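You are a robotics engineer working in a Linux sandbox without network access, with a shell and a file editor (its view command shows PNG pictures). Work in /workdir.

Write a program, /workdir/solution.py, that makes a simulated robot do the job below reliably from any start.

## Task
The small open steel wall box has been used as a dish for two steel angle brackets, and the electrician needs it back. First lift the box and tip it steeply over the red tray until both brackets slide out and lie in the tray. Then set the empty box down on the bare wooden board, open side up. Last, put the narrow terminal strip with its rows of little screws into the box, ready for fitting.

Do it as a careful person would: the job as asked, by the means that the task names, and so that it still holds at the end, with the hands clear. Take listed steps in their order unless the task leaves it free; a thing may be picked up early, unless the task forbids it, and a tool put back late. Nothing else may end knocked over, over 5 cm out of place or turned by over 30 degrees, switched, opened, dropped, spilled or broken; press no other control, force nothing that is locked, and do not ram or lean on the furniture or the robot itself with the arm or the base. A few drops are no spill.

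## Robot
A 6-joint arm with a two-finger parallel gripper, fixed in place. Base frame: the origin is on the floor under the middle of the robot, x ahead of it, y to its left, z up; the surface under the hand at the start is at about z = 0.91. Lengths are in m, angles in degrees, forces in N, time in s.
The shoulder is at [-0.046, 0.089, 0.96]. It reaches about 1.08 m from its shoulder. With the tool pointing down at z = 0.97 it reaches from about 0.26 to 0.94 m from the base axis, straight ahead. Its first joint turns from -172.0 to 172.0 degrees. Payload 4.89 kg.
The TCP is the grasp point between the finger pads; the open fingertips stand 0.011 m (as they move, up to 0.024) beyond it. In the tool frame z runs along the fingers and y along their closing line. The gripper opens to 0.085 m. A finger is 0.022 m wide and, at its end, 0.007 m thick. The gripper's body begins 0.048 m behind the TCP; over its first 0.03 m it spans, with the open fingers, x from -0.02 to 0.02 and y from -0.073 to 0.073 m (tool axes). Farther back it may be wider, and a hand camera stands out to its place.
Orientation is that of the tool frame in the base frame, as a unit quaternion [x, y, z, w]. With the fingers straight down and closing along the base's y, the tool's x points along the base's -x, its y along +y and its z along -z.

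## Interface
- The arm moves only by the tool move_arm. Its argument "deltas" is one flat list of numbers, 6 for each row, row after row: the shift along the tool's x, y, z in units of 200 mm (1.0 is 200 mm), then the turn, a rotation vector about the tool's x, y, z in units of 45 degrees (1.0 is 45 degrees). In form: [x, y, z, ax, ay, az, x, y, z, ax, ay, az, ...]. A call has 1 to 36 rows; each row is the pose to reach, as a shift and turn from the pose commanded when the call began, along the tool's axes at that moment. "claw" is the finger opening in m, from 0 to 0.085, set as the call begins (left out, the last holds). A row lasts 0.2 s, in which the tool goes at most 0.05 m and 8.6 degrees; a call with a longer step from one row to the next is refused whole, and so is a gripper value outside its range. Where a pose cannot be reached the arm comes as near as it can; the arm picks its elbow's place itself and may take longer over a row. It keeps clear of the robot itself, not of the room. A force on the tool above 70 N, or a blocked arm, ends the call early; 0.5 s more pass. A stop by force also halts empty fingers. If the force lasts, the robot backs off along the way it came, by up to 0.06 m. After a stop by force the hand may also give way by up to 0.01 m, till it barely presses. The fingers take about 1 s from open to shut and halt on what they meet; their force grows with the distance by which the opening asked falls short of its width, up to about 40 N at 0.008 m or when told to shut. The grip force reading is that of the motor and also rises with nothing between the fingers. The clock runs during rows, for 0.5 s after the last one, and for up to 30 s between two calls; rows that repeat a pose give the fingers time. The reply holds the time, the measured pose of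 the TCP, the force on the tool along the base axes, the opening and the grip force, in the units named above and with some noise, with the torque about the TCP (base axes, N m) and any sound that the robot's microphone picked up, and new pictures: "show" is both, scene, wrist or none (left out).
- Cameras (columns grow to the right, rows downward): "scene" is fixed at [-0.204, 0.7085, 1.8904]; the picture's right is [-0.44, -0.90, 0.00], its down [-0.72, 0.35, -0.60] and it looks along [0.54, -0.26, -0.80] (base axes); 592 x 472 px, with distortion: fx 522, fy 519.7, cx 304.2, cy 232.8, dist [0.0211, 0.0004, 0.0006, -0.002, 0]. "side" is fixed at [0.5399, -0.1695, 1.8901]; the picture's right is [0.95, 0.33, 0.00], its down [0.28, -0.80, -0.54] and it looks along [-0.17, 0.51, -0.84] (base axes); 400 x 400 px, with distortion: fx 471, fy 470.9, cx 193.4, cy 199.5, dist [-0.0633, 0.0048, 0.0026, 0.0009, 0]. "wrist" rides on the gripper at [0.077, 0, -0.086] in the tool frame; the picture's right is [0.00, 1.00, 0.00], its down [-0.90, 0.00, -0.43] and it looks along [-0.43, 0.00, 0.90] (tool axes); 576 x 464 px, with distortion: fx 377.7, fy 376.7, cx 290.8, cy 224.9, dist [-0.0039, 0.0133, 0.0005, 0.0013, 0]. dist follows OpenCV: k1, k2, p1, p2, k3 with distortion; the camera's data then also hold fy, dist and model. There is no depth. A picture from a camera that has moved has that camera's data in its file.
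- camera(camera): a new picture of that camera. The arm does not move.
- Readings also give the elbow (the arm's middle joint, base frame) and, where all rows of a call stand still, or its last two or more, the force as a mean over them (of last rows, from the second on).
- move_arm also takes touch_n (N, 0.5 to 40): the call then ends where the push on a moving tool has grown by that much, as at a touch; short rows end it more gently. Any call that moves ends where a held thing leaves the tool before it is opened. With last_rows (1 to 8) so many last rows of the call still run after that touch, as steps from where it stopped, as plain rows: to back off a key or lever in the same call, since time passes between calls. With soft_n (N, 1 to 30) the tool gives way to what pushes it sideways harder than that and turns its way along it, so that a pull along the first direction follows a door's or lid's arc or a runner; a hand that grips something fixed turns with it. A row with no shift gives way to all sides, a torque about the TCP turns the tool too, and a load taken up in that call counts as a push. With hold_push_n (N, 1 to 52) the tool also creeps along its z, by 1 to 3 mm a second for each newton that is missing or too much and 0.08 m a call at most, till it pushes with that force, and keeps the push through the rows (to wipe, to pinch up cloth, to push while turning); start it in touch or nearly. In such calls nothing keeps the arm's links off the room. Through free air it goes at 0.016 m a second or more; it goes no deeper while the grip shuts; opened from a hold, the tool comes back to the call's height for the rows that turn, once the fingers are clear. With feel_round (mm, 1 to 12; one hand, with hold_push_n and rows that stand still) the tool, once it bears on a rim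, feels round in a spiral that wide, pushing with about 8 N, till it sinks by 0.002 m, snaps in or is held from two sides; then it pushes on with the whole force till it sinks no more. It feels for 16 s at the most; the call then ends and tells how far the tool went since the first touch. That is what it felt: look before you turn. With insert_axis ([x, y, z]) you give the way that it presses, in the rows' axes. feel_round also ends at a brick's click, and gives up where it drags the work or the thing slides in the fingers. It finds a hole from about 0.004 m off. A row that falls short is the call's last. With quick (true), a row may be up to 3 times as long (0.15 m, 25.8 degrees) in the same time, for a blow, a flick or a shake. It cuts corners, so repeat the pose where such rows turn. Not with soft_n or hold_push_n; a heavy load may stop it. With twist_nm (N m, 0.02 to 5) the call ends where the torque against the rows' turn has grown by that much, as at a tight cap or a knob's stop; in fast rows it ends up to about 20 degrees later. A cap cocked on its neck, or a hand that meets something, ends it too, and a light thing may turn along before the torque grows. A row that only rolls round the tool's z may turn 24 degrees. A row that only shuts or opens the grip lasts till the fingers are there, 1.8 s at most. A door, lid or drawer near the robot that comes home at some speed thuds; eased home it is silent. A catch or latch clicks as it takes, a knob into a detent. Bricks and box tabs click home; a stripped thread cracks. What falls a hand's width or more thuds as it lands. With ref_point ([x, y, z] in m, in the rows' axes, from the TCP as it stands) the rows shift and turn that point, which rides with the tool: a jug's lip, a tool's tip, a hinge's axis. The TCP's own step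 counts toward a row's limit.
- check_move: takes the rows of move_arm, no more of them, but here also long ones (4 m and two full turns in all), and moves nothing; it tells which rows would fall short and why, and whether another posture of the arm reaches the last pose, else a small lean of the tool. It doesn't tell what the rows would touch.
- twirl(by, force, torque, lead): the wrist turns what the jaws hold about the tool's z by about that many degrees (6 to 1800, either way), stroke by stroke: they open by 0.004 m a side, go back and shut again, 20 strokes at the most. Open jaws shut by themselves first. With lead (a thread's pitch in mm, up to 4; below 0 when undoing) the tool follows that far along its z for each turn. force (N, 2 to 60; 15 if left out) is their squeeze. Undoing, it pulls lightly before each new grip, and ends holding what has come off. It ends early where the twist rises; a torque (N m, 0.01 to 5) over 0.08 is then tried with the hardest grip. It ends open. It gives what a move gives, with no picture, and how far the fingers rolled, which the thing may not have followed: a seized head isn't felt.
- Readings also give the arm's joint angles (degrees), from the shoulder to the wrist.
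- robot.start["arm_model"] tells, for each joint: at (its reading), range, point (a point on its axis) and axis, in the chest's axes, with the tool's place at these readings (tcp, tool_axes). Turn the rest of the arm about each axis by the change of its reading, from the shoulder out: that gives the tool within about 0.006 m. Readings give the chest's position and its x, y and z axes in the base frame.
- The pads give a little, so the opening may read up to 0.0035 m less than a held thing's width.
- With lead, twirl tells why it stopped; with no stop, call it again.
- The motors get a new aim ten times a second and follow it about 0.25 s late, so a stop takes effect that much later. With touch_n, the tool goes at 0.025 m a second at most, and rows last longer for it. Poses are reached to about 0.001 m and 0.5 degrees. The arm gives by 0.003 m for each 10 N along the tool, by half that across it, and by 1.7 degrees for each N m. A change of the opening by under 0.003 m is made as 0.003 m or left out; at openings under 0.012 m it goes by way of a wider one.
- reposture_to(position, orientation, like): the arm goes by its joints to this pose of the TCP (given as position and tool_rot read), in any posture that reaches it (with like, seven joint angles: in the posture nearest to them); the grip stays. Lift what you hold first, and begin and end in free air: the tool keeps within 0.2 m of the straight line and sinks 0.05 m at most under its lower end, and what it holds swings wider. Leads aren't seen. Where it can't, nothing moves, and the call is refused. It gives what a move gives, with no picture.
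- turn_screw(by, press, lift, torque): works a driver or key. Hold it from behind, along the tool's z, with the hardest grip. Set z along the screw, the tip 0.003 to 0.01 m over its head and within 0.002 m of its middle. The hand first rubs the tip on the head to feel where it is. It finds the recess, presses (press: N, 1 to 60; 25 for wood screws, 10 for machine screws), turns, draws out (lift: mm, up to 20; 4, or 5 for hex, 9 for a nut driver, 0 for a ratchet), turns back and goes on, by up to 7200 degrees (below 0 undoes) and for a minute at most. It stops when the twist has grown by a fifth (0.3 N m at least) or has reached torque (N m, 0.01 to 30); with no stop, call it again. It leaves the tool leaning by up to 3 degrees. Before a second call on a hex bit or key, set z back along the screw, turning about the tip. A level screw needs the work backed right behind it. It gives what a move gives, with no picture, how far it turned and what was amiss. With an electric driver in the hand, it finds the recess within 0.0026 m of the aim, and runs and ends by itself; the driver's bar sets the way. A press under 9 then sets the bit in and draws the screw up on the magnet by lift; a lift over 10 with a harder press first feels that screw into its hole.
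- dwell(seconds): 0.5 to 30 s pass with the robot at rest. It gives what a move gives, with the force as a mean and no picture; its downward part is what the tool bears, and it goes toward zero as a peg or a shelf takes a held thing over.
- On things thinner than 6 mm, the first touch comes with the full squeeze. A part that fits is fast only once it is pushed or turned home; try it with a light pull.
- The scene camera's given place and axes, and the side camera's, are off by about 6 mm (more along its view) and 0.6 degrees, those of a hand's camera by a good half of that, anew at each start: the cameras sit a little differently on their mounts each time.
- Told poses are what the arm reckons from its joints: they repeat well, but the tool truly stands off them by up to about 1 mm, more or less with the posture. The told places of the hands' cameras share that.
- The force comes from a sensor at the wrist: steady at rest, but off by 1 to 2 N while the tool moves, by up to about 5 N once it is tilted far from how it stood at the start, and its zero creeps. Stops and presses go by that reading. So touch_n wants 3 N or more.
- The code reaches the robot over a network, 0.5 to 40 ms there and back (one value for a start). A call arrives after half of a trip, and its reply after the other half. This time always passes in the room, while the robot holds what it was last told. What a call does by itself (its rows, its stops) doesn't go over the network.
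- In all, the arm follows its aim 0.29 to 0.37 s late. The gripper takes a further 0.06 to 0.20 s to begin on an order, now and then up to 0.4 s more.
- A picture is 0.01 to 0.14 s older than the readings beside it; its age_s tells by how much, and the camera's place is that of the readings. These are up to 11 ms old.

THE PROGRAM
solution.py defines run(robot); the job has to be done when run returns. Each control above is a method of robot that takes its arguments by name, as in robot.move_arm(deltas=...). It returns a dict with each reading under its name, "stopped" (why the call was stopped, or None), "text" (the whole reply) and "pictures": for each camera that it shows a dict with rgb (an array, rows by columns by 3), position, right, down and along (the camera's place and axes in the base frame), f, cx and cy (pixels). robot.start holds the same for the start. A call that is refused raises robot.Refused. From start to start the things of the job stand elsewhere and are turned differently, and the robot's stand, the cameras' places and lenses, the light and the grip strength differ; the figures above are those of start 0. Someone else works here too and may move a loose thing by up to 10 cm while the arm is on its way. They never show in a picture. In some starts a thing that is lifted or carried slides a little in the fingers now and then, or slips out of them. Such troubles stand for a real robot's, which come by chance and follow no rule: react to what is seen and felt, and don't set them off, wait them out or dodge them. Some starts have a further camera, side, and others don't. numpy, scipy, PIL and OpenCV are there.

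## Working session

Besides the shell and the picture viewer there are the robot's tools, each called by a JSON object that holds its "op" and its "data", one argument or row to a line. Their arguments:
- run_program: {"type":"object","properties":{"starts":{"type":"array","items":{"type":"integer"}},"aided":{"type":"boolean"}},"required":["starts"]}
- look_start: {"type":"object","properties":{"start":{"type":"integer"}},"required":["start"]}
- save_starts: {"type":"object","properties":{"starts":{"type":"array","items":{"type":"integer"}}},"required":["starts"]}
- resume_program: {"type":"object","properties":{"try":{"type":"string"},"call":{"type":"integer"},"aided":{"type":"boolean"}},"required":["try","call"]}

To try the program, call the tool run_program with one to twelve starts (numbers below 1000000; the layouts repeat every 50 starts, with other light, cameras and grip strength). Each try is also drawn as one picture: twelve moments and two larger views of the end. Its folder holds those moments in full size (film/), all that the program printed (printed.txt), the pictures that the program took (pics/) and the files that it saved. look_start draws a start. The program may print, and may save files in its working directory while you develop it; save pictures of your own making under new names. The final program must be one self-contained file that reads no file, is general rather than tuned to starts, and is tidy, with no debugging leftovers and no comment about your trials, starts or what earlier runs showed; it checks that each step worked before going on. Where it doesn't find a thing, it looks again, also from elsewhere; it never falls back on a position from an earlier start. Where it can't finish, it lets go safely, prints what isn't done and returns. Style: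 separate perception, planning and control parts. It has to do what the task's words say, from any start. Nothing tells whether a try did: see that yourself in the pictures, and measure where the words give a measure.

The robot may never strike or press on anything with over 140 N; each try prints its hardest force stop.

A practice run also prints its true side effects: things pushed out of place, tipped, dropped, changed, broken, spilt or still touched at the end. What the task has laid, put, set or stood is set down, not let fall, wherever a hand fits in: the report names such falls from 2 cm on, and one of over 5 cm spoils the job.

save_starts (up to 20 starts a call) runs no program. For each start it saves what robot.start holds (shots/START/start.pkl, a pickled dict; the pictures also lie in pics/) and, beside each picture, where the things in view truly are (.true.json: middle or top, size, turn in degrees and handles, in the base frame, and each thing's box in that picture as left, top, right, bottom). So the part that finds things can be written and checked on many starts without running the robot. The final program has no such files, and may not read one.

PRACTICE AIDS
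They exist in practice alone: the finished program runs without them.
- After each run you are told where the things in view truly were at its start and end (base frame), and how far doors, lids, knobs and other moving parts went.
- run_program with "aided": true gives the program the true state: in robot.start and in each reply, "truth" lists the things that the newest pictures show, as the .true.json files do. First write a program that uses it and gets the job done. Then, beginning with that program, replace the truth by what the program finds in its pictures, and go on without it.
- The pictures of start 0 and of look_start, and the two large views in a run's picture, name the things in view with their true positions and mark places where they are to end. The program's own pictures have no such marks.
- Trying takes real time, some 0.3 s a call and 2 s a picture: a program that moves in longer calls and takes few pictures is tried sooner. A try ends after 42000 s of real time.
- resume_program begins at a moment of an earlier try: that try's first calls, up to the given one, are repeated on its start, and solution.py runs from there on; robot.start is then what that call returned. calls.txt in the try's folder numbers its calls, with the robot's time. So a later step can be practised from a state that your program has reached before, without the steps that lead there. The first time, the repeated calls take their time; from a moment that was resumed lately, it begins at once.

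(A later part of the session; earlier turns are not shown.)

View /workdir/v/a.jpg

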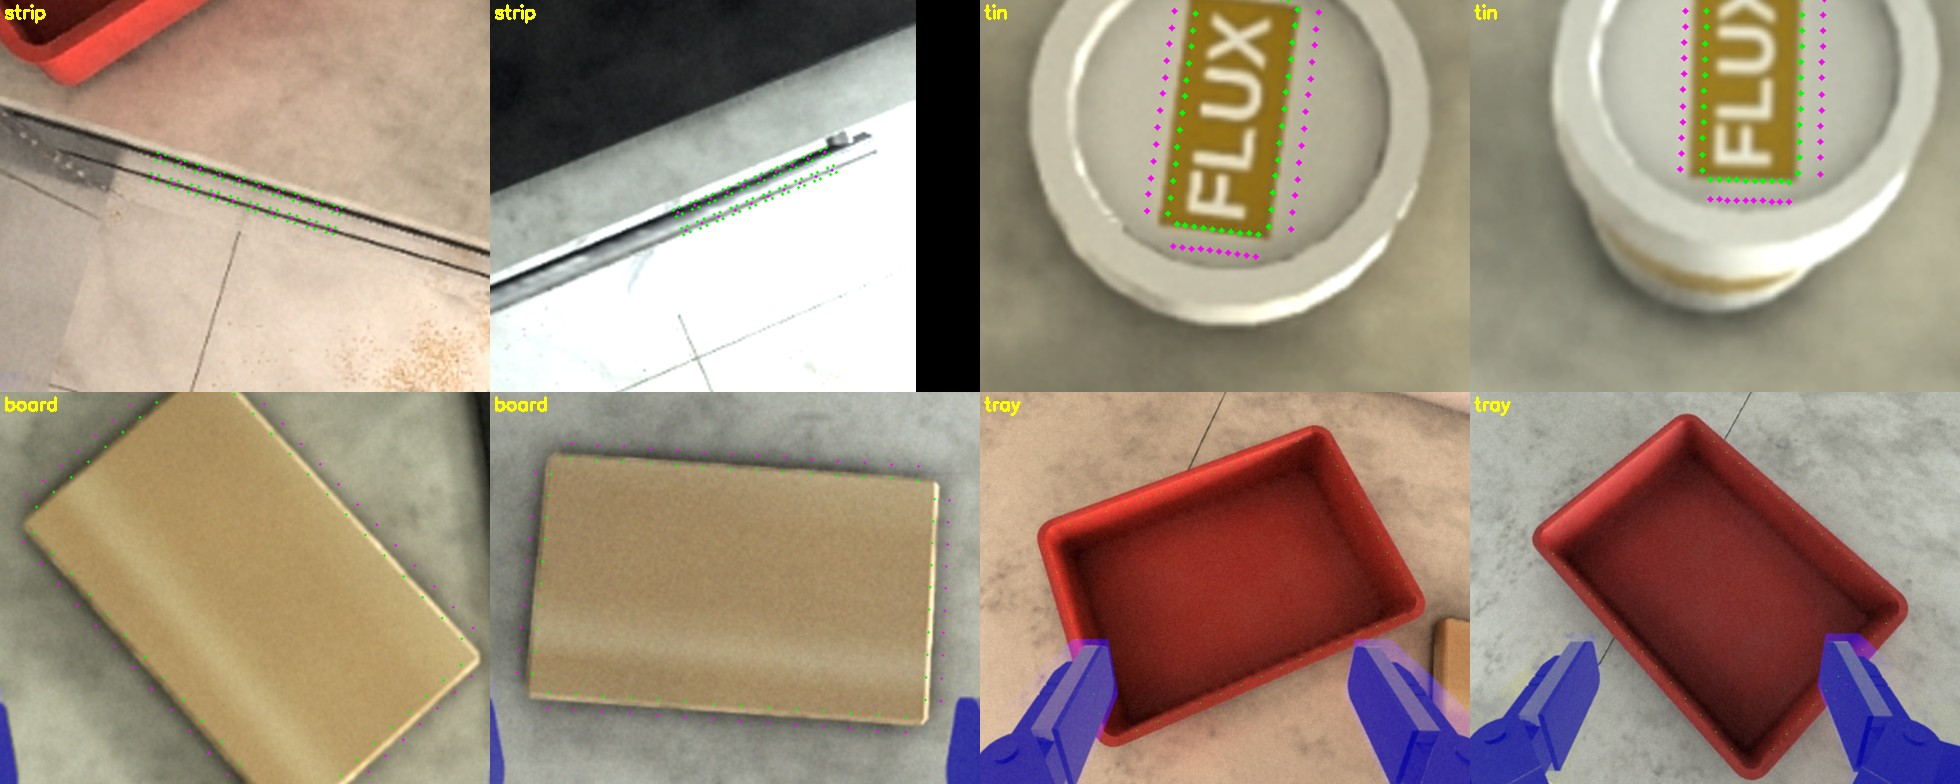

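```bash
cd /workdir && ls && cat src/1_geometry.py
```

```text
aidjob.py
cal.py
cal2.py
common.py
data.py
exp1.py
exp2.py
exp3.py
explib.py
fake.py
kin.py
log.json
mont.py
mounts.pkl
mounts2.pkl
ortho.py
pics
ptest.py
rl.py
runs
shots
solution.py
src
start0
t1.py
t2.py
t3.py
t4.py
t5.py
tab.py
tplan.py
v
"""Tip the brackets out of the wall box into the tray, stand the box on the board and lay the strip in it.

Poses are 4 x 4 matrices in the base frame, lengths are in m and angles in degrees. A thing's frame lies in the
middle of its underside, with x along its length. The parts are geometry, perception, planning, control and the job.
"""
import itertools

import cv2
import numpy as np
from scipy.optimize import least_squares
from scipy.spatial.transform import Rotation

# ======================================================================================================================
# Geometry
# ======================================================================================================================

COUNTER = 0.91
SIZE = {
    "box": np.array([0.132, 0.072, 0.033]),
    "tray": np.array([0.260, 0.180, 0.060]),
    "board": np.array([0.160, 0.100, 0.018]),
    "strip": np.array([0.096, 0.020, 0.016]),
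    "tin": np.array([0.064, 0.064, 0.045]),
    "bracket": np.array([0.040, 0.040, 0.040]),
}
FLOOR = 0.003  # thickness of the box's and the tray's bottom
WIDE_OPEN = 0.085
X, Y, Z = 0, 1, 2


def turn(axis, angle):
    """Turn about a coordinate axis; angle may be an array."""
    angle = np.radians(angle)
    pose = np.tile(np.eye(4), np.shape(angle) + (1, 1))
    i, j = (axis + 1) % 3, (axis + 2) % 3
    pose[..., i, i] = pose[..., j, j] = np.cos(angle)
    pose[..., j, i] = np.sin(angle)
    pose[..., i, j] = -np.sin(angle)
    return pose


def shift(x=0.0, y=0.0, z=0.0):
    """Translation; the arguments may be arrays."""
    offset = np.stack(np.broadcast_arrays(x, y, z), -1)
    pose = np.tile(np.eye(4), offset.shape[:-1] + (1, 1))
    pose[..., :3, 3] = offset
    return pose


def standing(x, y, z, yaw):
    return shift(x, y, z) @ turn(Z, yaw)


def leaning(lean):
    """Hand that points down and leans toward x, with its camera in front."""
    return turn(Y, -lean) @ turn(X, 180.0)


def inverse(pose):
    return np.linalg.inv(pose)


def apply(pose, points):
    """Points (n, 3) carried by one pose or many: (..., n, 3)."""
    return points @ np.swapaxes(pose[..., :3, :3], -1, -2) + pose[..., None, :3, 3]


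def yaw_of(pose):
    return np.degrees(np.arctan2(pose[..., 1, 0], pose[..., 0, 0]))


def tilt_of(pose):
    return np.degrees(np.arccos(np.clip(pose[..., 2, 2], -1, 1)))


def bearing(point):
    return np.degrees(np.arctan2(point[..., 1], point[..., 0]))


def wrap(angle, period=360.0):
    return (angle + period / 2) % period - period / 2


def outward(pose, origin):
    """The pose of a symmetric thing, turned end for end if need be so that its x points away from origin."""
    return pose if pose[:2, 0] @ (pose[:2, 3] - origin[:2]) >= 0 else pose @ turn(Z, 180.0)


def apart(a, b):
    """Distance and angle between poses."""
    trace = np.sum(a[..., :3, :3] * b[..., :3, :3], (-1, -2))
    return np.linalg.norm(a[..., :3, 3] - b[..., :3, 3], axis=-1), np.degrees(np.arccos(np.clip((trace - 1) / 2, -1, 1)))


def grid(*axes):
    """All combinations of the given values, as one flat array for each axis."""
    return [a.ravel().astype(float) for a in np.meshgrid(*axes, indexing="ij")]


def rectangle(length, width, height=0.0):
    """Corners of a centred rectangle, anticlockwise."""
    return np.array([(i * length / 2, j * width / 2, height) for i, j in ((1, -1), (1, 1), (-1, 1), (-1, -1))])


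def corners(name):
    length, width, height = SIZE[name]
    return np.vstack([rectangle(length, width), rectangle(length, width, height)])


def along_ring(ring, step):
    """Evenly spaced points round a closed polygon."""
    sides = zip(ring, np.roll(ring, -1, 0))
    return np.vstack([np.linspace(a, b, int(np.linalg.norm(b - a) / step) + 1, endpoint=False) for a, b in sides])


def lies_within(inner, outer, name, margin=0.0):
    """Whether the origin of pose inner is over the footprint of the named thing at pose outer."""
    offset = (inverse(outer) @ inner)[..., :2, 3]
    return np.all(np.abs(offset) <= SIZE[name][:2] / 2 - margin, -1)


def fingertip(opening):
    """How far the fingertips stand beyond the TCP."""
    return 0.024 - 0.013 * (opening / WIDE_OPEN) ** 2


def hand_balls(opening):
    """The gripper and its camera as rows of (x, y, z, radius) in the tool frame."""
    pad, tip = opening / 2, fingertip(opening)
    finger = [(x, pad + 0.0035, tip - z, 0.0037) for x in (-0.0078, 0, 0.0078) for z in np.arange(0.003, 0.036, 0.006)]
    finger += [(0, pad + 0.006, tip - z, 0.0065) for z in np.arange(0.014, 0.044, 0.007)]
    finger += [(x, pad + y, tip - 0.048, 0.0075) for x in (-0.006, 0.006) for y in (0.004, 0.015, 0.026)]
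    finger += [(0, pad / 2 + 0.038, -0.058, 0.015), (0, 0.05, -0.08, 0.016), (0, 0.022, -0.072, 0.023)]
    body = [(0, 0, -0.072, 0.023), (0.082, 0, -0.097, 0.024), (0.05, 0, -0.11, 0.012)]
    body += [(0, 0, -z, 0.042) for z in (0.105, 0.135, 0.165, 0.195)]
    return np.vstack([finger, np.array(finger) * (1, -1, 1, 1), body])


class Arm:
    """Kinematics of the arm, elbow up.

    A posture is (swivel, reach, rise, pitch, swing, roll): the first joint, the first wrist joint's place in the
    arm's plane, the pitch of the link behind it and the last two joints. Straight lines between postures stay in reach.
    """

    FLANGE = np.array([[-1.0, 0, 0, 0], [0, 0, 1, 0], [0, 1, 0, 0], [0, 0, 0, 1]])

    def __init__(self, start):
        model = start["arm_model"]
        used = [i for i, (low, high) in enumerate(model["range"]) if high > low]
        point, axis = np.array(model["point"])[used], np.array(model["axis"])[used]
        self.base = np.array(start["chest position"]) + point[0]
        self.upper = np.linalg.norm(np.cross(point[2] - point[1], axis[1]))
        self.fore = np.linalg.norm(np.cross(point[3] - point[2], axis[1]))
        self.side = (point[4] - point[0]) @ axis[1]
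        self.knee = abs((point[5] - point[4]) @ axis[4])
        self.hand = abs((model["tcp"] - point[4]) @ axis[5])
        self.limits = np.array(model["range"])[used] + np.outer([3, 3, 3, 3, 3, 1], [1, -1])
        self.limits[0] = -112, 85  # keeps the arm in front of its own stand
        self.limits[2] = 9, 154  # neither stretched nor folded against the stand
        self.limits[4] = 20, 160  # away from the stretched wrist

    def posture(self, pose):
        wrist = pose[..., :3, 3] - self.hand * pose[..., :3, 2] - self.base
        out = np.sqrt(np.maximum(np.sum(wrist[..., :2] ** 2, -1) - self.side ** 2, 1e-9))
        swivel = bearing(wrist) - np.degrees(np.arctan2(self.side, out))
        local = turn(Z, -swivel) @ pose
        swing = np.degrees(np.arccos(np.clip(local[..., 1, 2], -1, 1)))
        pitch = np.arctan2(-local[..., 0, 2], -local[..., 2, 2])
        rest = turn(X, swing) @ turn(Y, -np.degrees(pitch)) @ local @ self.FLANGE
        roll = np.degrees(np.arctan2(rest[..., 0, 2], rest[..., 0, 0]))
        reach, rise = out - self.knee * np.cos(pitch), wrist[..., 2] + self.knee * np.sin(pitch)
        return np.stack([swivel, reach, rise, np.degrees(pitch), swing, roll], -1)

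    def _frames(self, posture):
        swivel, reach, rise, pitch, swing, roll = np.moveaxis(posture, -1, 0)
        plane = standing(*self.base, swivel)
        wrist = plane @ shift(reach, self.side, rise) @ turn(Y, pitch)
        tool = wrist @ shift(self.knee) @ turn(X, -swing) @ turn(Y, roll) @ self.FLANGE @ shift(z=self.hand)
        return plane, wrist, tool

    def pose(self, posture):
        return self._frames(posture)[2]

    def joints(self, posture):
        swivel, reach, rise, pitch, swing, roll = np.moveaxis(posture, -1, 0)
        cosine = (reach ** 2 + rise ** 2 - self.upper ** 2 - self.fore ** 2) / (2 * self.upper * self.fore)
        elbow = np.arccos(np.clip(cosine, -1, 1))
        shoulder = np.arctan2(reach, rise) - np.arctan2(self.fore * np.sin(elbow), self.upper + self.fore * np.cos(elbow))
        shoulder, elbow = np.degrees(shoulder), np.degrees(elbow)
        return np.stack([swivel, shoulder, elbow, shoulder + elbow - pitch, swing, roll], -1)

    def reaches(self, pose):
        joints = self.joints(self.posture(pose))
        return np.all((joints >= self.limits[:, 0]) & (joints <= self.limits[:, 1]), -1)

    def eased(self, pose):
        """The pose, rolled by the few degrees that keep the last joint off its stop."""
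        posture = self.posture(pose)
        posture[..., 5] = np.clip(posture[..., 5], self.limits[5, 0] + 0.2, self.limits[5, 1] - 0.2)
        return self.pose(posture)

    def link_balls(self, pose):
        """Centres (..., n, 3) and radii of balls that cover the links between shoulder and gripper."""
        posture = self.posture(pose)
        plane, wrist, _ = self._frames(posture)
        joints = self.joints(posture)
        upper = plane @ turn(Y, joints[..., 1])
        fore = upper @ shift(z=self.upper) @ turn(Y, joints[..., 2])
        parts = [
            (upper, np.linspace((0, self.side, 0.6 * self.upper), (0, self.side, self.upper), 4), 0.055),
            (fore, np.linspace((0, 0.02, 0), (0, self.side + 0.015, 0), 4), 0.062),
            (fore, np.linspace((0, 0.007, 0.05), (0, 0.007, self.fore), 9), 0.046),
            (wrist, np.linspace((0, -self.side - 0.01, 0), (0, 0, 0), 5), 0.046),
            (wrist, np.linspace((-0.012, 0, 0), (self.knee + 0.012, 0, 0), 4), 0.046),
        ]
        centres = np.concatenate([apply(frame, points) for frame, points, _ in parts], -2)
        return centres, np.concatenate([np.full(len(points), radius) for _, points, radius in parts])


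class Failure(Exception):
    """A step that could not be done."""
```

```bash
cd /workdir && cat src/2_perception.py
```

```text
# ======================================================================================================================
# Perception
# ======================================================================================================================


class View:
    """A picture with its camera. Reads brightness and colour at points in space; what is hidden reads as NaN."""

    def __init__(self, picture, mount_error=0.0):
        self.picture = picture
        self.axes = np.array([picture["right"], picture["down"], picture["along"]])
        self.position = np.array(picture["position"]) + mount_error
        self.focal = np.array([picture["f"], picture.get("fy", picture["f"])])
        self.centre = np.array([picture["cx"], picture["cy"]])
        self.hidden = np.zeros(picture["rgb"].shape[:2], np.uint8)
        self._layers = {}

    def project(self, points):
        local = (points - self.position) @ self.axes.T
        x, y = np.clip(np.moveaxis(local[..., :2] / np.maximum(local[..., 2:], 1e-3), -1, 0), -1.5, 1.5)
        k1, k2, p1, p2, k3 = self.picture.get("dist", np.zeros(5))
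        r2 = x * x + y * y
        radial = 1 + r2 * (k1 + r2 * (k2 + r2 * k3))
        bent = x * radial + 2 * p1 * x * y + p2 * (r2 + 2 * x * x), y * radial + p1 * (r2 + 2 * y * y) + 2 * p2 * x * y
        return (np.stack(bent, -1) * self.focal + self.centre).astype(np.float32)

    def pixels_per_metre(self, point):
        return self.focal[0] / max((point - self.position) @ self.axes[2], 0.02)

    def gaze(self, height):
        """Where the optical axis meets the level plane at that height."""
        return self.position + self.axes[2] * (height - self.position[2]) / min(self.axes[2, 2], -0.2)

    def hide(self, points):
        """Marks the outline of these points as hidden."""
        cv2.fillConvexPoly(self.hidden, cv2.convexHull(self.project(points).round().astype(np.int32)), 1)
        self._layers.clear()

    def _layer(self, channel, blur):
        blur = round(max(blur, 0.5) * 2) / 2
        if (channel, blur) not in self._layers:
            rgb = cv2.GaussianBlur(self.picture["rgb"].astype(np.float32), (0, 0), blur) + 6
            red, green, blue = cv2.split(rgb)
            ratio = {"light": red + green + blue, "red": red / green, "yellow": green / blue}[channel]
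            self._layers[channel, blur] = np.where(self.hidden, np.float32("nan"), np.log(ratio))
        return self._layers[channel, blur]

    def read(self, channel, points, blur):
        """The channel's logarithm at points (m, n, 3), blurred by about so many metres."""
        layer = self._layer(channel, blur * min(self.pixels_per_metre(points.mean((0, 1))), 4000))
        return cv2.remap(layer, self.project(points), None, cv2.INTER_LINEAR, borderValue=float("nan"))


class Pattern:
    """What a thing looks like: pairs of nearby points in its frame, the first higher in a channel than the second.

    The pairs come in groups, such as the sides of an outline. grain is the size of the smallest detail.
    """

    UNSEEN = 0.25  # what a hidden pair counts, between a match (1) and a blank (0)

    def __init__(self, groups, channel, contrast, grain):
        self.high, self.low = (np.vstack([group[i] for group in groups]) for i in (0, 1))
        self.group = np.concatenate([np.full(len(group[0]), i) for i, group in enumerate(groups)])
        self.channel, self.contrast, self.grain = channel, contrast, grain

    def _differences(self, view, poses, blur):
        values = view.read(self.channel, apply(poses, np.vstack([self.high, self.low])), blur * self.grain)
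        return np.subtract(*np.split(values, 2, -1)) / self.contrast

    def match(self, view, pose):
        """How well the pairs in sight match, giving the worst group half the weight, and the share in sight."""
        match = np.tanh(self._differences(view, pose[None], 0.25)[0])
        seen = np.isfinite(match)
        groups = [match[seen & (self.group == i)] for i in range(self.group.max() + 1)]
        means = [values.mean() for values in groups if len(values) >= 3]
        return ((match[seen].mean() + min(means)) / 2 if means else 0.0), seen.mean()

    def fit(self, view, pose_of, ranges, steps):
        """The best matching parameters of pose_of, by a grid search over the ranges and ever finer ones."""
        tries = np.column_stack(grid(*[np.arange(low, high + step / 2, step) for (low, high), step in zip(ranges, steps)]))
        around = np.column_stack(grid(*[(0, -1, 1, -2, 2)] * len(steps))) * steps
        for level in range(1, 6):
            differences = self._differences(view, pose_of(*tries.T), 0.5 if level < 3 else 0.25)
            match = np.nan_to_num(np.tanh(differences) + 0.05 * np.clip(differences, -8, 8), nan=self.UNSEEN)
            best = tries[np.argmax(match.mean(-1))]
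            tries = best + around * 0.6 ** level
        return best

    def guesses(self, view, level, centre, extent, count):
        """Likely poses on a level plane, from a plan view of the square round centre."""
        axis = np.arange(-extent, extent, self.grain)
        x, y = np.meshgrid(centre[0] + axis, centre[1] + axis)
        plan = view.read(self.channel, np.dstack([x, y, np.full_like(x, level + self.high[:, 2].max())]), 0.3 * self.grain)
        seen = np.isfinite(plan).astype(np.float32)
        plan = np.nan_to_num(plan)
        surround = cv2.GaussianBlur(plan, (0, 0), 1.5) / (cv2.GaussianBlur(seen, (0, 0), 1.5) + 1e-6)
        relief = np.tanh(4 * (plan - surround) / self.contrast) * seen
        half = int(np.linalg.norm(self.low[:, :2], axis=1).max() / self.grain) + 4
        yaws = np.linspace(0, 180, int(1.4 * half), endpoint=False)
        votes = np.array([cv2.filter2D(relief, -1, self._stencil(yaw, half), borderType=cv2.BORDER_CONSTANT) for yaw in yaws])
        best = votes.max(0)
        rows, columns = np.nonzero(best == cv2.dilate(best, np.ones((7, 7))))
        peaks = sorted(zip(rows, columns), key=lambda at: -best[at])[:count]
        return [standing(x[at], y[at], level, yaws[np.argmax(votes[:, at[0], at[1]])]) for at in peaks]

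    def _stencil(self, yaw, half):
        stencil = np.zeros((2 * half + 1, 2 * half + 1), np.float32)
        for points, sign in ((self.high, 1), (self.low, -1)):
            column, row = (apply(turn(Z, yaw), points)[:, :2] / self.grain + half).round().astype(int).T
            np.add.at(stencil, (row, column), sign)
        return stencil


def outline(size, high, low, corner, eye=None):
    """Pairs across the four top edges of a block, at these distances outside them; the ends of the edges are left out.

    With the camera's place eye, a side that faces it is taken at its foot, which gives the block's silhouette.
    """
    groups = []
    for axis, side in itertools.product((0, 1), (-1, 1)):
        points = np.zeros((14 if axis else 10, 3))
        points[:, 1 - axis] = np.linspace(-1, 1, len(points)) * (size[1 - axis] / 2 - corner)
        points[:, axis] = side * size[axis] / 2
        points[:, 2] = 0 if eye is not None and side * eye[axis] > size[axis] / 2 else size[2]
        groups.append([points + side * offset * np.eye(3)[axis] for offset in (high, low)])
    return groups


def screw_rows():
    """Pairs from the bright turrets of the strip's 2 x 10 screws to their dark middles, grouped along its length."""
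    x, y, angle = grid((np.arange(10) - 4.5) * 0.0095, (-0.005, 0.005), np.radians((45, 135, 225, 315)))
    middles = np.column_stack([x, y, np.full_like(x, SIZE["strip"][2])])
    turrets = middles + 0.0025 * np.column_stack([np.cos(angle), np.sin(angle), 0 * angle])
    return list(zip(np.split(turrets, 5), np.split(middles, 5)))


def between_points(a, b, count, high, low):
    """Pairs along the line from a to b, shifted by the vectors high and low."""
    points = np.linspace(a, b, count)
    return points + high, points + low


def mirrored(group, axis):
    return [points * (1 - 2 * np.eye(3)[axis]) for points in group]


def merged(*groups):
    return [np.vstack(points) for points in zip(*groups)]


def box_marks():
    """Pairs for the box: its bright rim over dark walls, and the bright lug at each end."""
    length, width, height = SIZE["box"]
    end, side, lug = length / 2, width / 2, height - 0.002
    along = between_points((0.004 - end, side, height), (end - 0.004, side, height), 20, (0, -0.0007, 0), (0, -0.0035, 0))
    half = merged(
        between_points((end, 0.009, height), (end, side - 0.005, height), 6, (-0.0007, 0, 0), (-0.0035, 0, 0)),
        between_points((end - 0.007, 0.006, lug), (end - 0.004, 0.006, lug), 2, (0, -0.002, 0), (0, 0.002, 0)),
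        between_points((end - 0.009, 0.001, lug), (end - 0.009, 0.004, lug), 2, (0.002, 0, 0), (-0.002, 0, 0)),
    )
    across = merged(half, mirrored(half, Y))
    return [along, mirrored(along, Y), across, mirrored(across, X)]


def finger_edges():
    """Pairs in the tool frame from the background to the dark pads of the wide open fingers."""
    pad, tip, inward = WIDE_OPEN / 2, fingertip(WIDE_OPEN), np.array([0, -0.0008, 0])
    edges = [
        between_points((-0.011, pad, tip - 0.005), (-0.011, pad, tip - 0.03), 10, inward, -inward),
        between_points((-0.006, pad, tip), (0.006, pad, tip), 8, inward, -inward),
        between_points((0.011, pad, tip - 0.0033), (0.011, pad + 0.005, tip - 0.0033), 5, (0, 0, 0.001), (0, 0, -0.001)),
    ]
    return [merged(*edges), mirrored(merged(*edges), Y)]


def finger_blocks(opening):
    """Corner points, in the tool frame, of convex blocks that cover what the hand's camera sees of the gripper."""
    pad, tip = opening / 2, fingertip(opening)
    finger = np.column_stack(grid((-0.012, 0.012), (pad - 0.001, pad + 0.011), (tip, tip - 0.04)))
    finger = np.vstack([finger, (0.008, pad + 0.017, tip - 0.008), (0.012, pad + 0.017, tip - 0.04)])
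    knuckle = np.column_stack(grid((-0.018, 0.014), (pad - 0.001, 0.085), (tip - 0.036, -0.06)))
    return [block * (1, side, 1) for block in (finger, knuckle) for side in (-1, 1)]


def mount_error(picture, tool):
    """How far the hand's camera sits from its told place, in the tool frame, and how well the fingers matched."""
    pattern, view = Pattern(finger_edges(), "light", 0.3, 0.001), View(picture)

    def pose_of(x, y, z):
        return tool @ shift(-x, -y, -z)

    error = pattern.fit(view, pose_of, [(-0.0108, 0.0108)] * 3, np.full(3, 0.0012))
    return error, pattern.match(view, pose_of(*error))[0]


def pattern_of(look, eye=None):
    """The pattern for one look of a thing. eye is the camera's place in the thing's frame, if known."""
    if look == "tray":
        return Pattern(outline(SIZE["tray"], -0.004, 0.004, 0.025, eye), "red", 0.4, 0.005)
    if look == "board":
        return Pattern(outline(SIZE["board"], -0.003, 0.003, 0.01, eye), "yellow", 0.15, 0.003)
    if look == "tin":  # the yellow label on its lid
        return Pattern(outline((0.042, 0.019, SIZE["tin"][2]), -0.0015, 0.002, 0.003), "yellow", 0.3, 0.002)
    if look == "box":
        return Pattern(box_marks(), "light", 0.15, 0.002)
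    if look == "strip":
        return Pattern(screw_rows(), "light", 0.25, 0.0012)
    return Pattern(outline(SIZE["strip"], -0.0015, 0.0015, 0.003), "light", 0.12, 0.0015)  # the strip's plain back


def refine(view, look, guess):
    """The standing pose near the guess that fits best, how well it matches and the share of it in sight."""
    pattern = pattern_of(look, (inverse(guess) @ [*view.position, 1])[:3])
    step = 0.8 * pattern.grain
    steps = np.array([step, step, np.degrees(step / np.abs(pattern.high[:, 0]).max())])

    def pose_of(x, y, yaw):
        return guess @ standing(x, y, 0.0, yaw)

    pose = pose_of(*pattern.fit(view, pose_of, np.outer(steps, (-3, 3)), steps))
    return (pose, *pattern.match(view, pose))


def search(view, look, level, centre, extent):
    """The best match for a thing standing on the level plane, within the square round centre."""
    found = [refine(view, look, guess) for guess in pattern_of(look).guesses(view, level, centre, extent, 6)]
    return max(found, key=lambda item: item[1] * min(item[2] + 0.3, 1))
```

```bash
cd /workdir && cat src/3_planning.py
```

```text
# ======================================================================================================================
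# Planning
# ======================================================================================================================

LINK_MARGIN = 0.006  # kept round the arm's links on top of any clearance asked for
CEILING = 1.39  # underside of the wall cupboards, which begin this far from the base:
CEILING_FROM = 0.55
CAMERA_AT = np.array([0.077, 0, -0.086])  # in the tool frame
HOVER = 0.05  # height above a grasp or a release at which the last look is taken


class Load:
    """A thing in the hand, with its pose in the tool frame."""

    def __init__(self, name, pose):
        self.name, self.pose = name, pose

    def balls(self):
        length, width, height = SIZE[self.name]
        radius = 0.003
        rings = [rectangle(length - 2 * radius, width - 2 * radius, z) for z in (radius, height - radius)]
        points = apply(self.pose, np.vstack([along_ring(ring, 0.016) for ring in rings]))
        return np.column_stack([points, np.full(len(points), radius + 0.001)])


class Room:
    """Obstacles: the counter, the cupboards over it, the wall behind it and the things as blocks."""

    def __init__(self, things, base, without=(), full_box=False):
        self.blocks = []
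        for name, pose in things.items():
            if name in without:
                continue
            if name in ("tray", "box"):
                self._add_open(name, pose, 0.012 if name == "tray" else 0.002)
            else:
                self._add(pose, SIZE[name.split()[0]])
        if full_box and "box" not in without:
            self._add(things["box"], (0.1, 0.04, 0.044))
        # The wall may stand right behind the hindmost thing, turned either way.
        behind = bearing(things["board"][:3, 3] - base) + np.arange(-30, 31, 7.5)
        self.normals = turn(Z, behind)[:, :3, 0]
        spread = np.vstack([apply(pose, corners(name.split()[0])) for name, pose in things.items()])
        self.wall = np.max(spread @ self.normals.T, 0)

    def _add(self, pose, size):
        self.blocks.append((inverse(pose @ shift(z=size[2] / 2)), np.array(size) / 2))

    def _add_open(self, name, pose, wall):
        length, width, height = SIZE[name]
        self._add(pose, (length, width, FLOOR))
        for side in (-1, 1):
            self._add(pose @ shift(x=side * (length - wall) / 2), (wall, width, height))
            self._add(pose @ shift(y=side * (width - wall) / 2), (length, wall, height))

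    def gap(self, centres, radii, counter=True, wall=True):
        """Least distance from each set of balls (..., n, 3) to an obstacle."""
        gap = np.maximum(CEILING - centres[..., 2], CEILING_FROM - np.linalg.norm(centres[..., :2], axis=-1))
        if counter:
            gap = np.minimum(gap, centres[..., 2] - COUNTER)
        if wall:
            gap = np.minimum(gap, np.min(self.wall - centres @ self.normals.T, -1))
        for to_block, half in self.blocks:
            out = np.abs(centres @ to_block[:3, :3].T + to_block[:3, 3]) - half
            gap = np.minimum(gap, np.linalg.norm(np.maximum(out, 0), axis=-1) + np.minimum(out.max(-1), 0))
        return np.min(gap - radii, -1)


def shortfall(gap, wanted):
    """Cost of having less clearance than wanted; infinite where there is none."""
    return np.where(gap > 0, (np.maximum(wanted - gap, 0) / wanted) ** 2, np.inf)


def ranked(cost):
    """Indices of the feasible candidates, cheapest first."""
    return [i for i in np.argsort(cost, kind="stable") if np.isfinite(cost[i])]


class Planner:
    """Chooses poses and paths that are in reach and clear of the things, whose poses it is given in a dict."""

    def __init__(self, arm, things):
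        self.arm, self.things = arm, things
        self.box_full = True

    def room(self, without=(), **elsewhere):
        return Room({**self.things, **elsewhere}, self.arm.base, without, self.box_full)

    def clearance(self, poses, room, opening, load=None, near_counter=False):
        """Clearance of arm, hand and load at each tool pose; minus infinity out of reach."""
        flat = poses.reshape(-1, 4, 4)
        gap = np.full(len(flat), -np.inf)
        balls = hand_balls(opening) if load is None else np.vstack([hand_balls(opening), load.balls()])
        reachable = np.flatnonzero(self.arm.reaches(flat))
        for part in np.array_split(reachable, len(reachable) // 500 + 1):
            links, radii = self.arm.link_balls(flat[part])
            of_hand = room.gap(apply(flat[part], balls[:, :3]), balls[:, 3], counter=not near_counter)
            gap[part] = np.minimum(of_hand, room.gap(links, radii + LINK_MARGIN))
        return gap.reshape(poses.shape[:-2])

    def drawn_back(self, pose, rise):
        """The pose raised, and drawn toward the base as far as is needed to stay in reach."""
        flat = pose.reshape(-1, 4, 4)
        inward = self.arm.base[:2] - flat[:, :2, 3]
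        inward /= np.linalg.norm(inward, axis=-1, keepdims=True)
        back = np.arange(0, 0.15, 0.004)[:, None]
        tries = shift(back * inward[:, 0], back * inward[:, 1], rise) @ flat
        side = np.sign(self.arm.posture(flat)[:, 5])
        posture = self.arm.posture(tries)
        over = (np.sign(posture[..., 5]) != side) & (np.abs(posture[..., 5]) > 150)
        posture[..., 5] = np.clip(posture[..., 5] + 360 * side * over, *(self.arm.limits[5] + (0.2, -0.2)))
        tries = self.arm.pose(posture)
        return tries[np.argmax(self.arm.reaches(tries), 0), np.arange(len(flat))].reshape(pose.shape)

    def descent(self, poses):
        """For each pose, some poses on the way down to it."""
        return np.stack([self.drawn_back(poses, rise) for rise in (HOVER, 0.03, 0.015)] + [poses], 1)

    def between(self, start, goal, count=24):
        """Poses on the straight line between the two poses' postures."""
        return self.arm.pose(np.linspace(self.arm.posture(start), self.arm.posture(goal), count))

    def routes(self, start, goal, opening, load):
        """Paths from start to goal, the lowest clear one first."""
        room = self.room(without=[load.name] if load else [])
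        first, last = self.clearance(np.array([start, goal]), room, opening, load)
        wanted = np.minimum(0.015, np.minimum(first + np.linspace(0, 0.1, 48), last + np.linspace(0.1, 0, 48)) - 0.002)
        found = []
        for rise in (0.0, 0.025, 0.05, 0.08, 0.12, 0.16):
            if rise:
                top = max(start[2, 3], goal[2, 3]) + rise - 0.025
                a, b = (self.drawn_back(pose, top - pose[2, 3]) for pose in (start, goal))
                path = np.vstack([self.between(start, a, 8), self.between(a, b, 32), self.between(b, goal, 8)])
            else:
                path = self.between(start, goal, 48)
            gap = self.clearance(path, room, opening, load)
            spare = np.min((gap - wanted)[1:])
            if np.all(gap[1:] > np.minimum(wanted[1:], min(0.003, first - 0.001, last - 0.001))):
                found.append((min(spare, 0.0), path))
        return [path for _, path in sorted(found, key=lambda item: -item[0])]

    def lookouts(self, heading):
        """High poses near the base, clear of anything on the counter, that scan it from the heading outward."""
        near, far = (0.33, 0.40, -30.0), (0.40, 0.28, -55.0)
        poses = []
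        for i, veer in enumerate((0, 20, -20, -42, 42, 64, -64)):
            for reach, rise, pitch in (near, far)[::-1 if i % 2 else 1]:
                poses.append(self.arm.pose(np.array([heading + veer - 12, reach, rise, pitch, 90.0, 170.0])))
        return [pose for pose in poses if self.arm.reaches(pose)]

    def views(self, target, now, distance, load=None):
        """Tool poses from which the hand's camera sees the target past the fingers and any load, best first."""
        beside = (-0.45, 0.45) if load and load.name == "box" else (0.0,)
        veer, lean, scale, aside = grid(np.arange(-40, 41, 10), (20, 30, 40, 50), (1, 1.15, 1.3, 0.85), beside)
        poses = turn(Z, bearing(target - self.arm.base) + veer) @ leaning(lean)
        sight = np.column_stack([np.full(len(aside), -0.43), aside, np.full(len(aside), 0.9)])
        reach = CAMERA_AT + distance * scale[:, None] * sight
        poses[:, :3, 3] = target - np.einsum("nij,nj->ni", poses[:, :3, :3], reach)
        gap = self.clearance(poses, self.room(without=[load.name] if load else []), WIDE_OPEN, load)
        spin = np.abs(self.arm.posture(poses)[:, 5] - self.arm.posture(now)[5])
        cost = 2 * shortfall(gap - 0.005, 0.03) + 2 * np.abs(scale - 1) + np.abs(lean - 35) / 60 + np.abs(veer) / 150
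        return [poses[i] for i in ranked(cost + spin / 200)]

    # ---- the box

    def box_grasps(self, box, leans):
        """Grasps across the box's width as (pose, opening), best first. A leaning hand leaves the box's mouth free."""
        box = outward(box, self.arm.base)
        lean, back, depth = grid(leans, (0.04, 0.03, 0.02, 0.01), (0.027, 0.022, 0.017))
        dip = fingertip(SIZE["box"][1]) * np.cos(np.radians(lean)) + 0.011 * np.sin(np.radians(lean))
        height = SIZE["box"][2] - depth + dip
        poses = self.arm.eased(box @ shift(-back, 0, height) @ leaning(lean))
        room = self.room(without=["box"], box=box)
        gap = self.clearance(self.descent(poses), room, WIDE_OPEN).min(1)
        cost = 2 * shortfall(gap - 0.001, 0.008) + np.abs(lean - leans[0]) / 20
        cost += np.abs(back - 0.03) * 20 + (0.027 - depth) * 80
        return [poses[i] for i in ranked(cost)]

    def parking(self, load, was):
        """Tool pose that stands the held box near where it was, at a place that leaves room for a leaning grasp."""
        x, y, yaw = grid(np.arange(-0.15, 0.151, 0.015), np.arange(-0.15, 0.151, 0.015), (-15, 0, 15))
        centre = was[:3, 3]
        spots = standing(centre[0] + x, centre[1] + y, COUNTER, bearing(centre - self.arm.base) + yaw)
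        spread = np.vstack([apply(pose, corners(name.split()[0])) for name, pose in {**self.things, "box": was}.items()])
        hull = cv2.convexHull(spread[:, :2].astype(np.float32))
        on_counter = np.array([cv2.pointPolygonTest(hull, tuple(map(float, s[:2, 3])), True) > 0.03 for s in spots])
        room = self.room(without=["box"])
        regrasp = self.arm.eased(spots @ shift(-0.03, 0, 0.025) @ leaning(45.0))
        gap = self.clearance(regrasp, room, WIDE_OPEN, near_counter=True)
        poses = spots @ inverse(load.pose)
        gap = np.minimum(gap, self.clearance(poses, room, WIDE_OPEN, load, near_counter=True))
        cost = np.where(on_counter, 3 * shortfall(gap, 0.015) + 10 * np.hypot(x, y) + np.abs(yaw) / 100, np.inf)
        return [poses[i] for i in ranked(cost)]

    def pours(self, load, side, tilt):
        """Paths that roll the level box over the tray till its far end hangs down, then tip it on, best first.

        Each is a pair of pose arrays: the roll and the tip. side is the sign of the last joint's angle.
        """
        tray = self.things["tray"]
        hand = inverse(load.pose)
        lean = np.degrees(np.arctan2(hand[0, 2], -hand[2, 2]))
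        rolled, tipped = np.linspace(0, 1, 13), np.linspace(0, 1, 9)
        roll = np.concatenate([rolled, np.ones(9)])
        sunk = np.concatenate([np.zeros(13), np.minimum(1, 3 * tipped)])
        leans = np.concatenate([lean + (92 - 2 * lean) * rolled, 92 - lean + (tilt - 92) * np.maximum(0, 1.5 * tipped - 0.5)])
        options = grid(np.arange(-45, 46, 7.5), (0.04, 0.025, 0.01, -0.01, -0.03), (0.046, 0.056, 0.068, 0.085))
        veer, ahead, height = (a[:, None] for a in options)
        heading = bearing(tray[:3, 3] - self.arm.base) + veer
        poses = turn(Z, heading) @ leaning(leans) @ turn(Z, -side * 180 * roll)
        box = poses @ load.pose
        length, _, depth = SIZE["box"]
        spout = np.outer(np.sin(roll * np.pi / 2), (length / 2, 0, depth))
        spout = np.einsum("cnij,nj->cni", box[..., :3, :3], spout) + box[..., :3, 3]
        lowest = apply(box, corners("box"))[..., 2].min(-1)
        above = np.maximum(height, SIZE["tray"][2] + 0.018)
        forward = ahead - 0.04 * (1 - sunk) * np.where(ahead < 0.04, 1, 0.5)
        poses[..., 0, 3] = tray[0, 3] + forward * np.cos(np.radians(heading)) - spout[..., 0]
        poses[..., 1, 3] = tray[1, 3] + forward * np.sin(np.radians(heading)) - spout[..., 1]
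        poses[..., 2, 3] = tray[2, 3] + above + (height - above) * sunk - lowest
        gap = self.clearance(poses, self.room(without=["box"]), SIZE["box"][1], load).min(1)
        last_joint = self.arm.posture(poses)[..., 5]
        steady = (np.abs(np.diff(last_joint, axis=1)).max(1) < 45) & (last_joint[:, 0] * side > 0)
        veer, ahead, height = options
        # The brackets run out toward the hand: there has to be tray on that side of the spout.
        direction = np.abs(turn(Z, heading[:, 0] - yaw_of(tray))[:, :2, 0]) + 1e-6
        run = ahead + np.min((SIZE["tray"][:2] / 2 - 0.008) / direction, 1)
        cost = 3 * shortfall(gap - 0.002, 0.012) + 4 * shortfall(run - 0.06, 0.08) + 25 * height + np.abs(veer) / 200
        return [(poses[i, :13], poses[i, 12:]) for i in ranked(np.where(steady, cost, np.inf))]

    def box_places(self, load):
        """Tool poses that stand the box squarely on the board where the strip can still be laid in, best first."""
        board = self.things["board"]
        heading = bearing(board[:3, 3] - self.arm.base)
        square = wrap(yaw_of(board) - heading, 180)
        veers = np.concatenate([np.arange(-90, 91, 4), [square, square - 180 * np.sign(square)]])
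        veer, near = grid(veers, np.arange(0, 0.031, 0.003))
        centre = board @ shift(z=SIZE["board"][2])
        inward = -near * np.array([np.cos(np.radians(heading)), np.sin(np.radians(heading))])[:, None]
        spots = standing(centre[0, 3] + inward[0], centre[1, 3] + inward[1], centre[2, 3], heading + veer)
        poses = spots @ inverse(load.pose)
        room = self.room(without=["box", "board"])
        gap = self.clearance(self.descent(poses), room, WIDE_OPEN, load).min(1)
        half = SIZE["box"][:2] / 2
        sole = np.column_stack([*grid(np.linspace(-half[0], half[0], 23), np.linspace(-half[1], half[1], 13)), np.zeros(299)])
        over = np.abs(apply(inverse(centre) @ spots, sole)[..., :2]) - SIZE["board"][:2] / 2 + 0.004
        overhang = np.mean(np.clip(over.max(-1) / 0.006, 0, 1), -1)
        lay = spots[:, None] @ shift(-0.016, 0, FLOOR + 0.027) @ leaning(np.array([25.0, 35.0, 45.0, 50.0]))
        lay_gap = self.clearance(lay, room, 0.03).max(1)
        cost = 0.5 * shortfall(gap - 0.001, 0.007) + shortfall(lay_gap, 0.008) + 4 * overhang + 15 * near
        cost += np.abs(veer) / 600 + np.abs(wrap(veer - square, 180)) / 300
        return [poses[i] for i in ranked(cost)]

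    # ---- the strip

    def strip_places(self, load):
        """Tool poses that lay the held strip along the middle of the box's floor, best first, and their costs."""
        end, askew, near = grid((0, 180), (0, -3, 3, -6, 6, -10, 10), (0, 0.004, 0.008))
        poses = self.things["box"] @ turn(Z, end) @ standing(-near, 0, FLOOR, askew) @ inverse(load.pose)
        room = self.room(without=["strip"])
        room.blocks = [block for block in room.blocks if block[1][2] > FLOOR / 2]
        gap = self.clearance(self.descent(poses), room, SIZE["strip"][1] + 0.007).min(1)
        cost = shortfall(gap, 0.008) + np.abs(askew) / 10 + 60 * near
        return [(poses[i], cost[i]) for i in ranked(cost)]

    def strip_grasps(self, strip):
        """Grasps across the strip with which it can also be laid in the box, as (pose, opening), best first."""
        room = self.room(without=["strip"])
        room.blocks = [block for block in room.blocks if block[1][2] > FLOOR / 2]
        found = []
        for lean, ahead in itertools.product((25.0, 35.0, 45.0, 50.0, 10.0), (0, -0.01, 0.01, -0.02, 0.02, -0.03, 0.03)):
            tip, sine, cosine = fingertip(SIZE["strip"][1]), np.sin(np.radians(lean)), np.cos(np.radians(lean))
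            hold = shift(ahead - tip * sine + 0.011 * cosine, 0, 0.0025 + tip * cosine + 0.011 * sine) @ leaning(lean)
            places = self.strip_places(Load("strip", inverse(hold)))
            if not places:
                continue
            poses = self.arm.eased(strip @ turn(Z, np.array([0.0, 180.0])) @ hold)
            for opening in (0.044, 0.036, 0.03):
                gap = self.clearance(self.descent(poses), room, opening, near_counter=True).min(1)
                spin = np.abs(self.arm.posture(poses)[:, 5] - self.arm.posture(places[0][0])[5])
                cost = places[0][1] + 2 * shortfall(gap, 0.01) + spin / 900 + abs(lean - 30) / 100
                cost += (ahead / 0.025) ** 2 + (0.044 - opening) * 40
                found += [(cost[i], poses[i], opening) for i in ranked(cost)]
        return [item[1:] for item in sorted(found, key=lambda item: item[0])]
```

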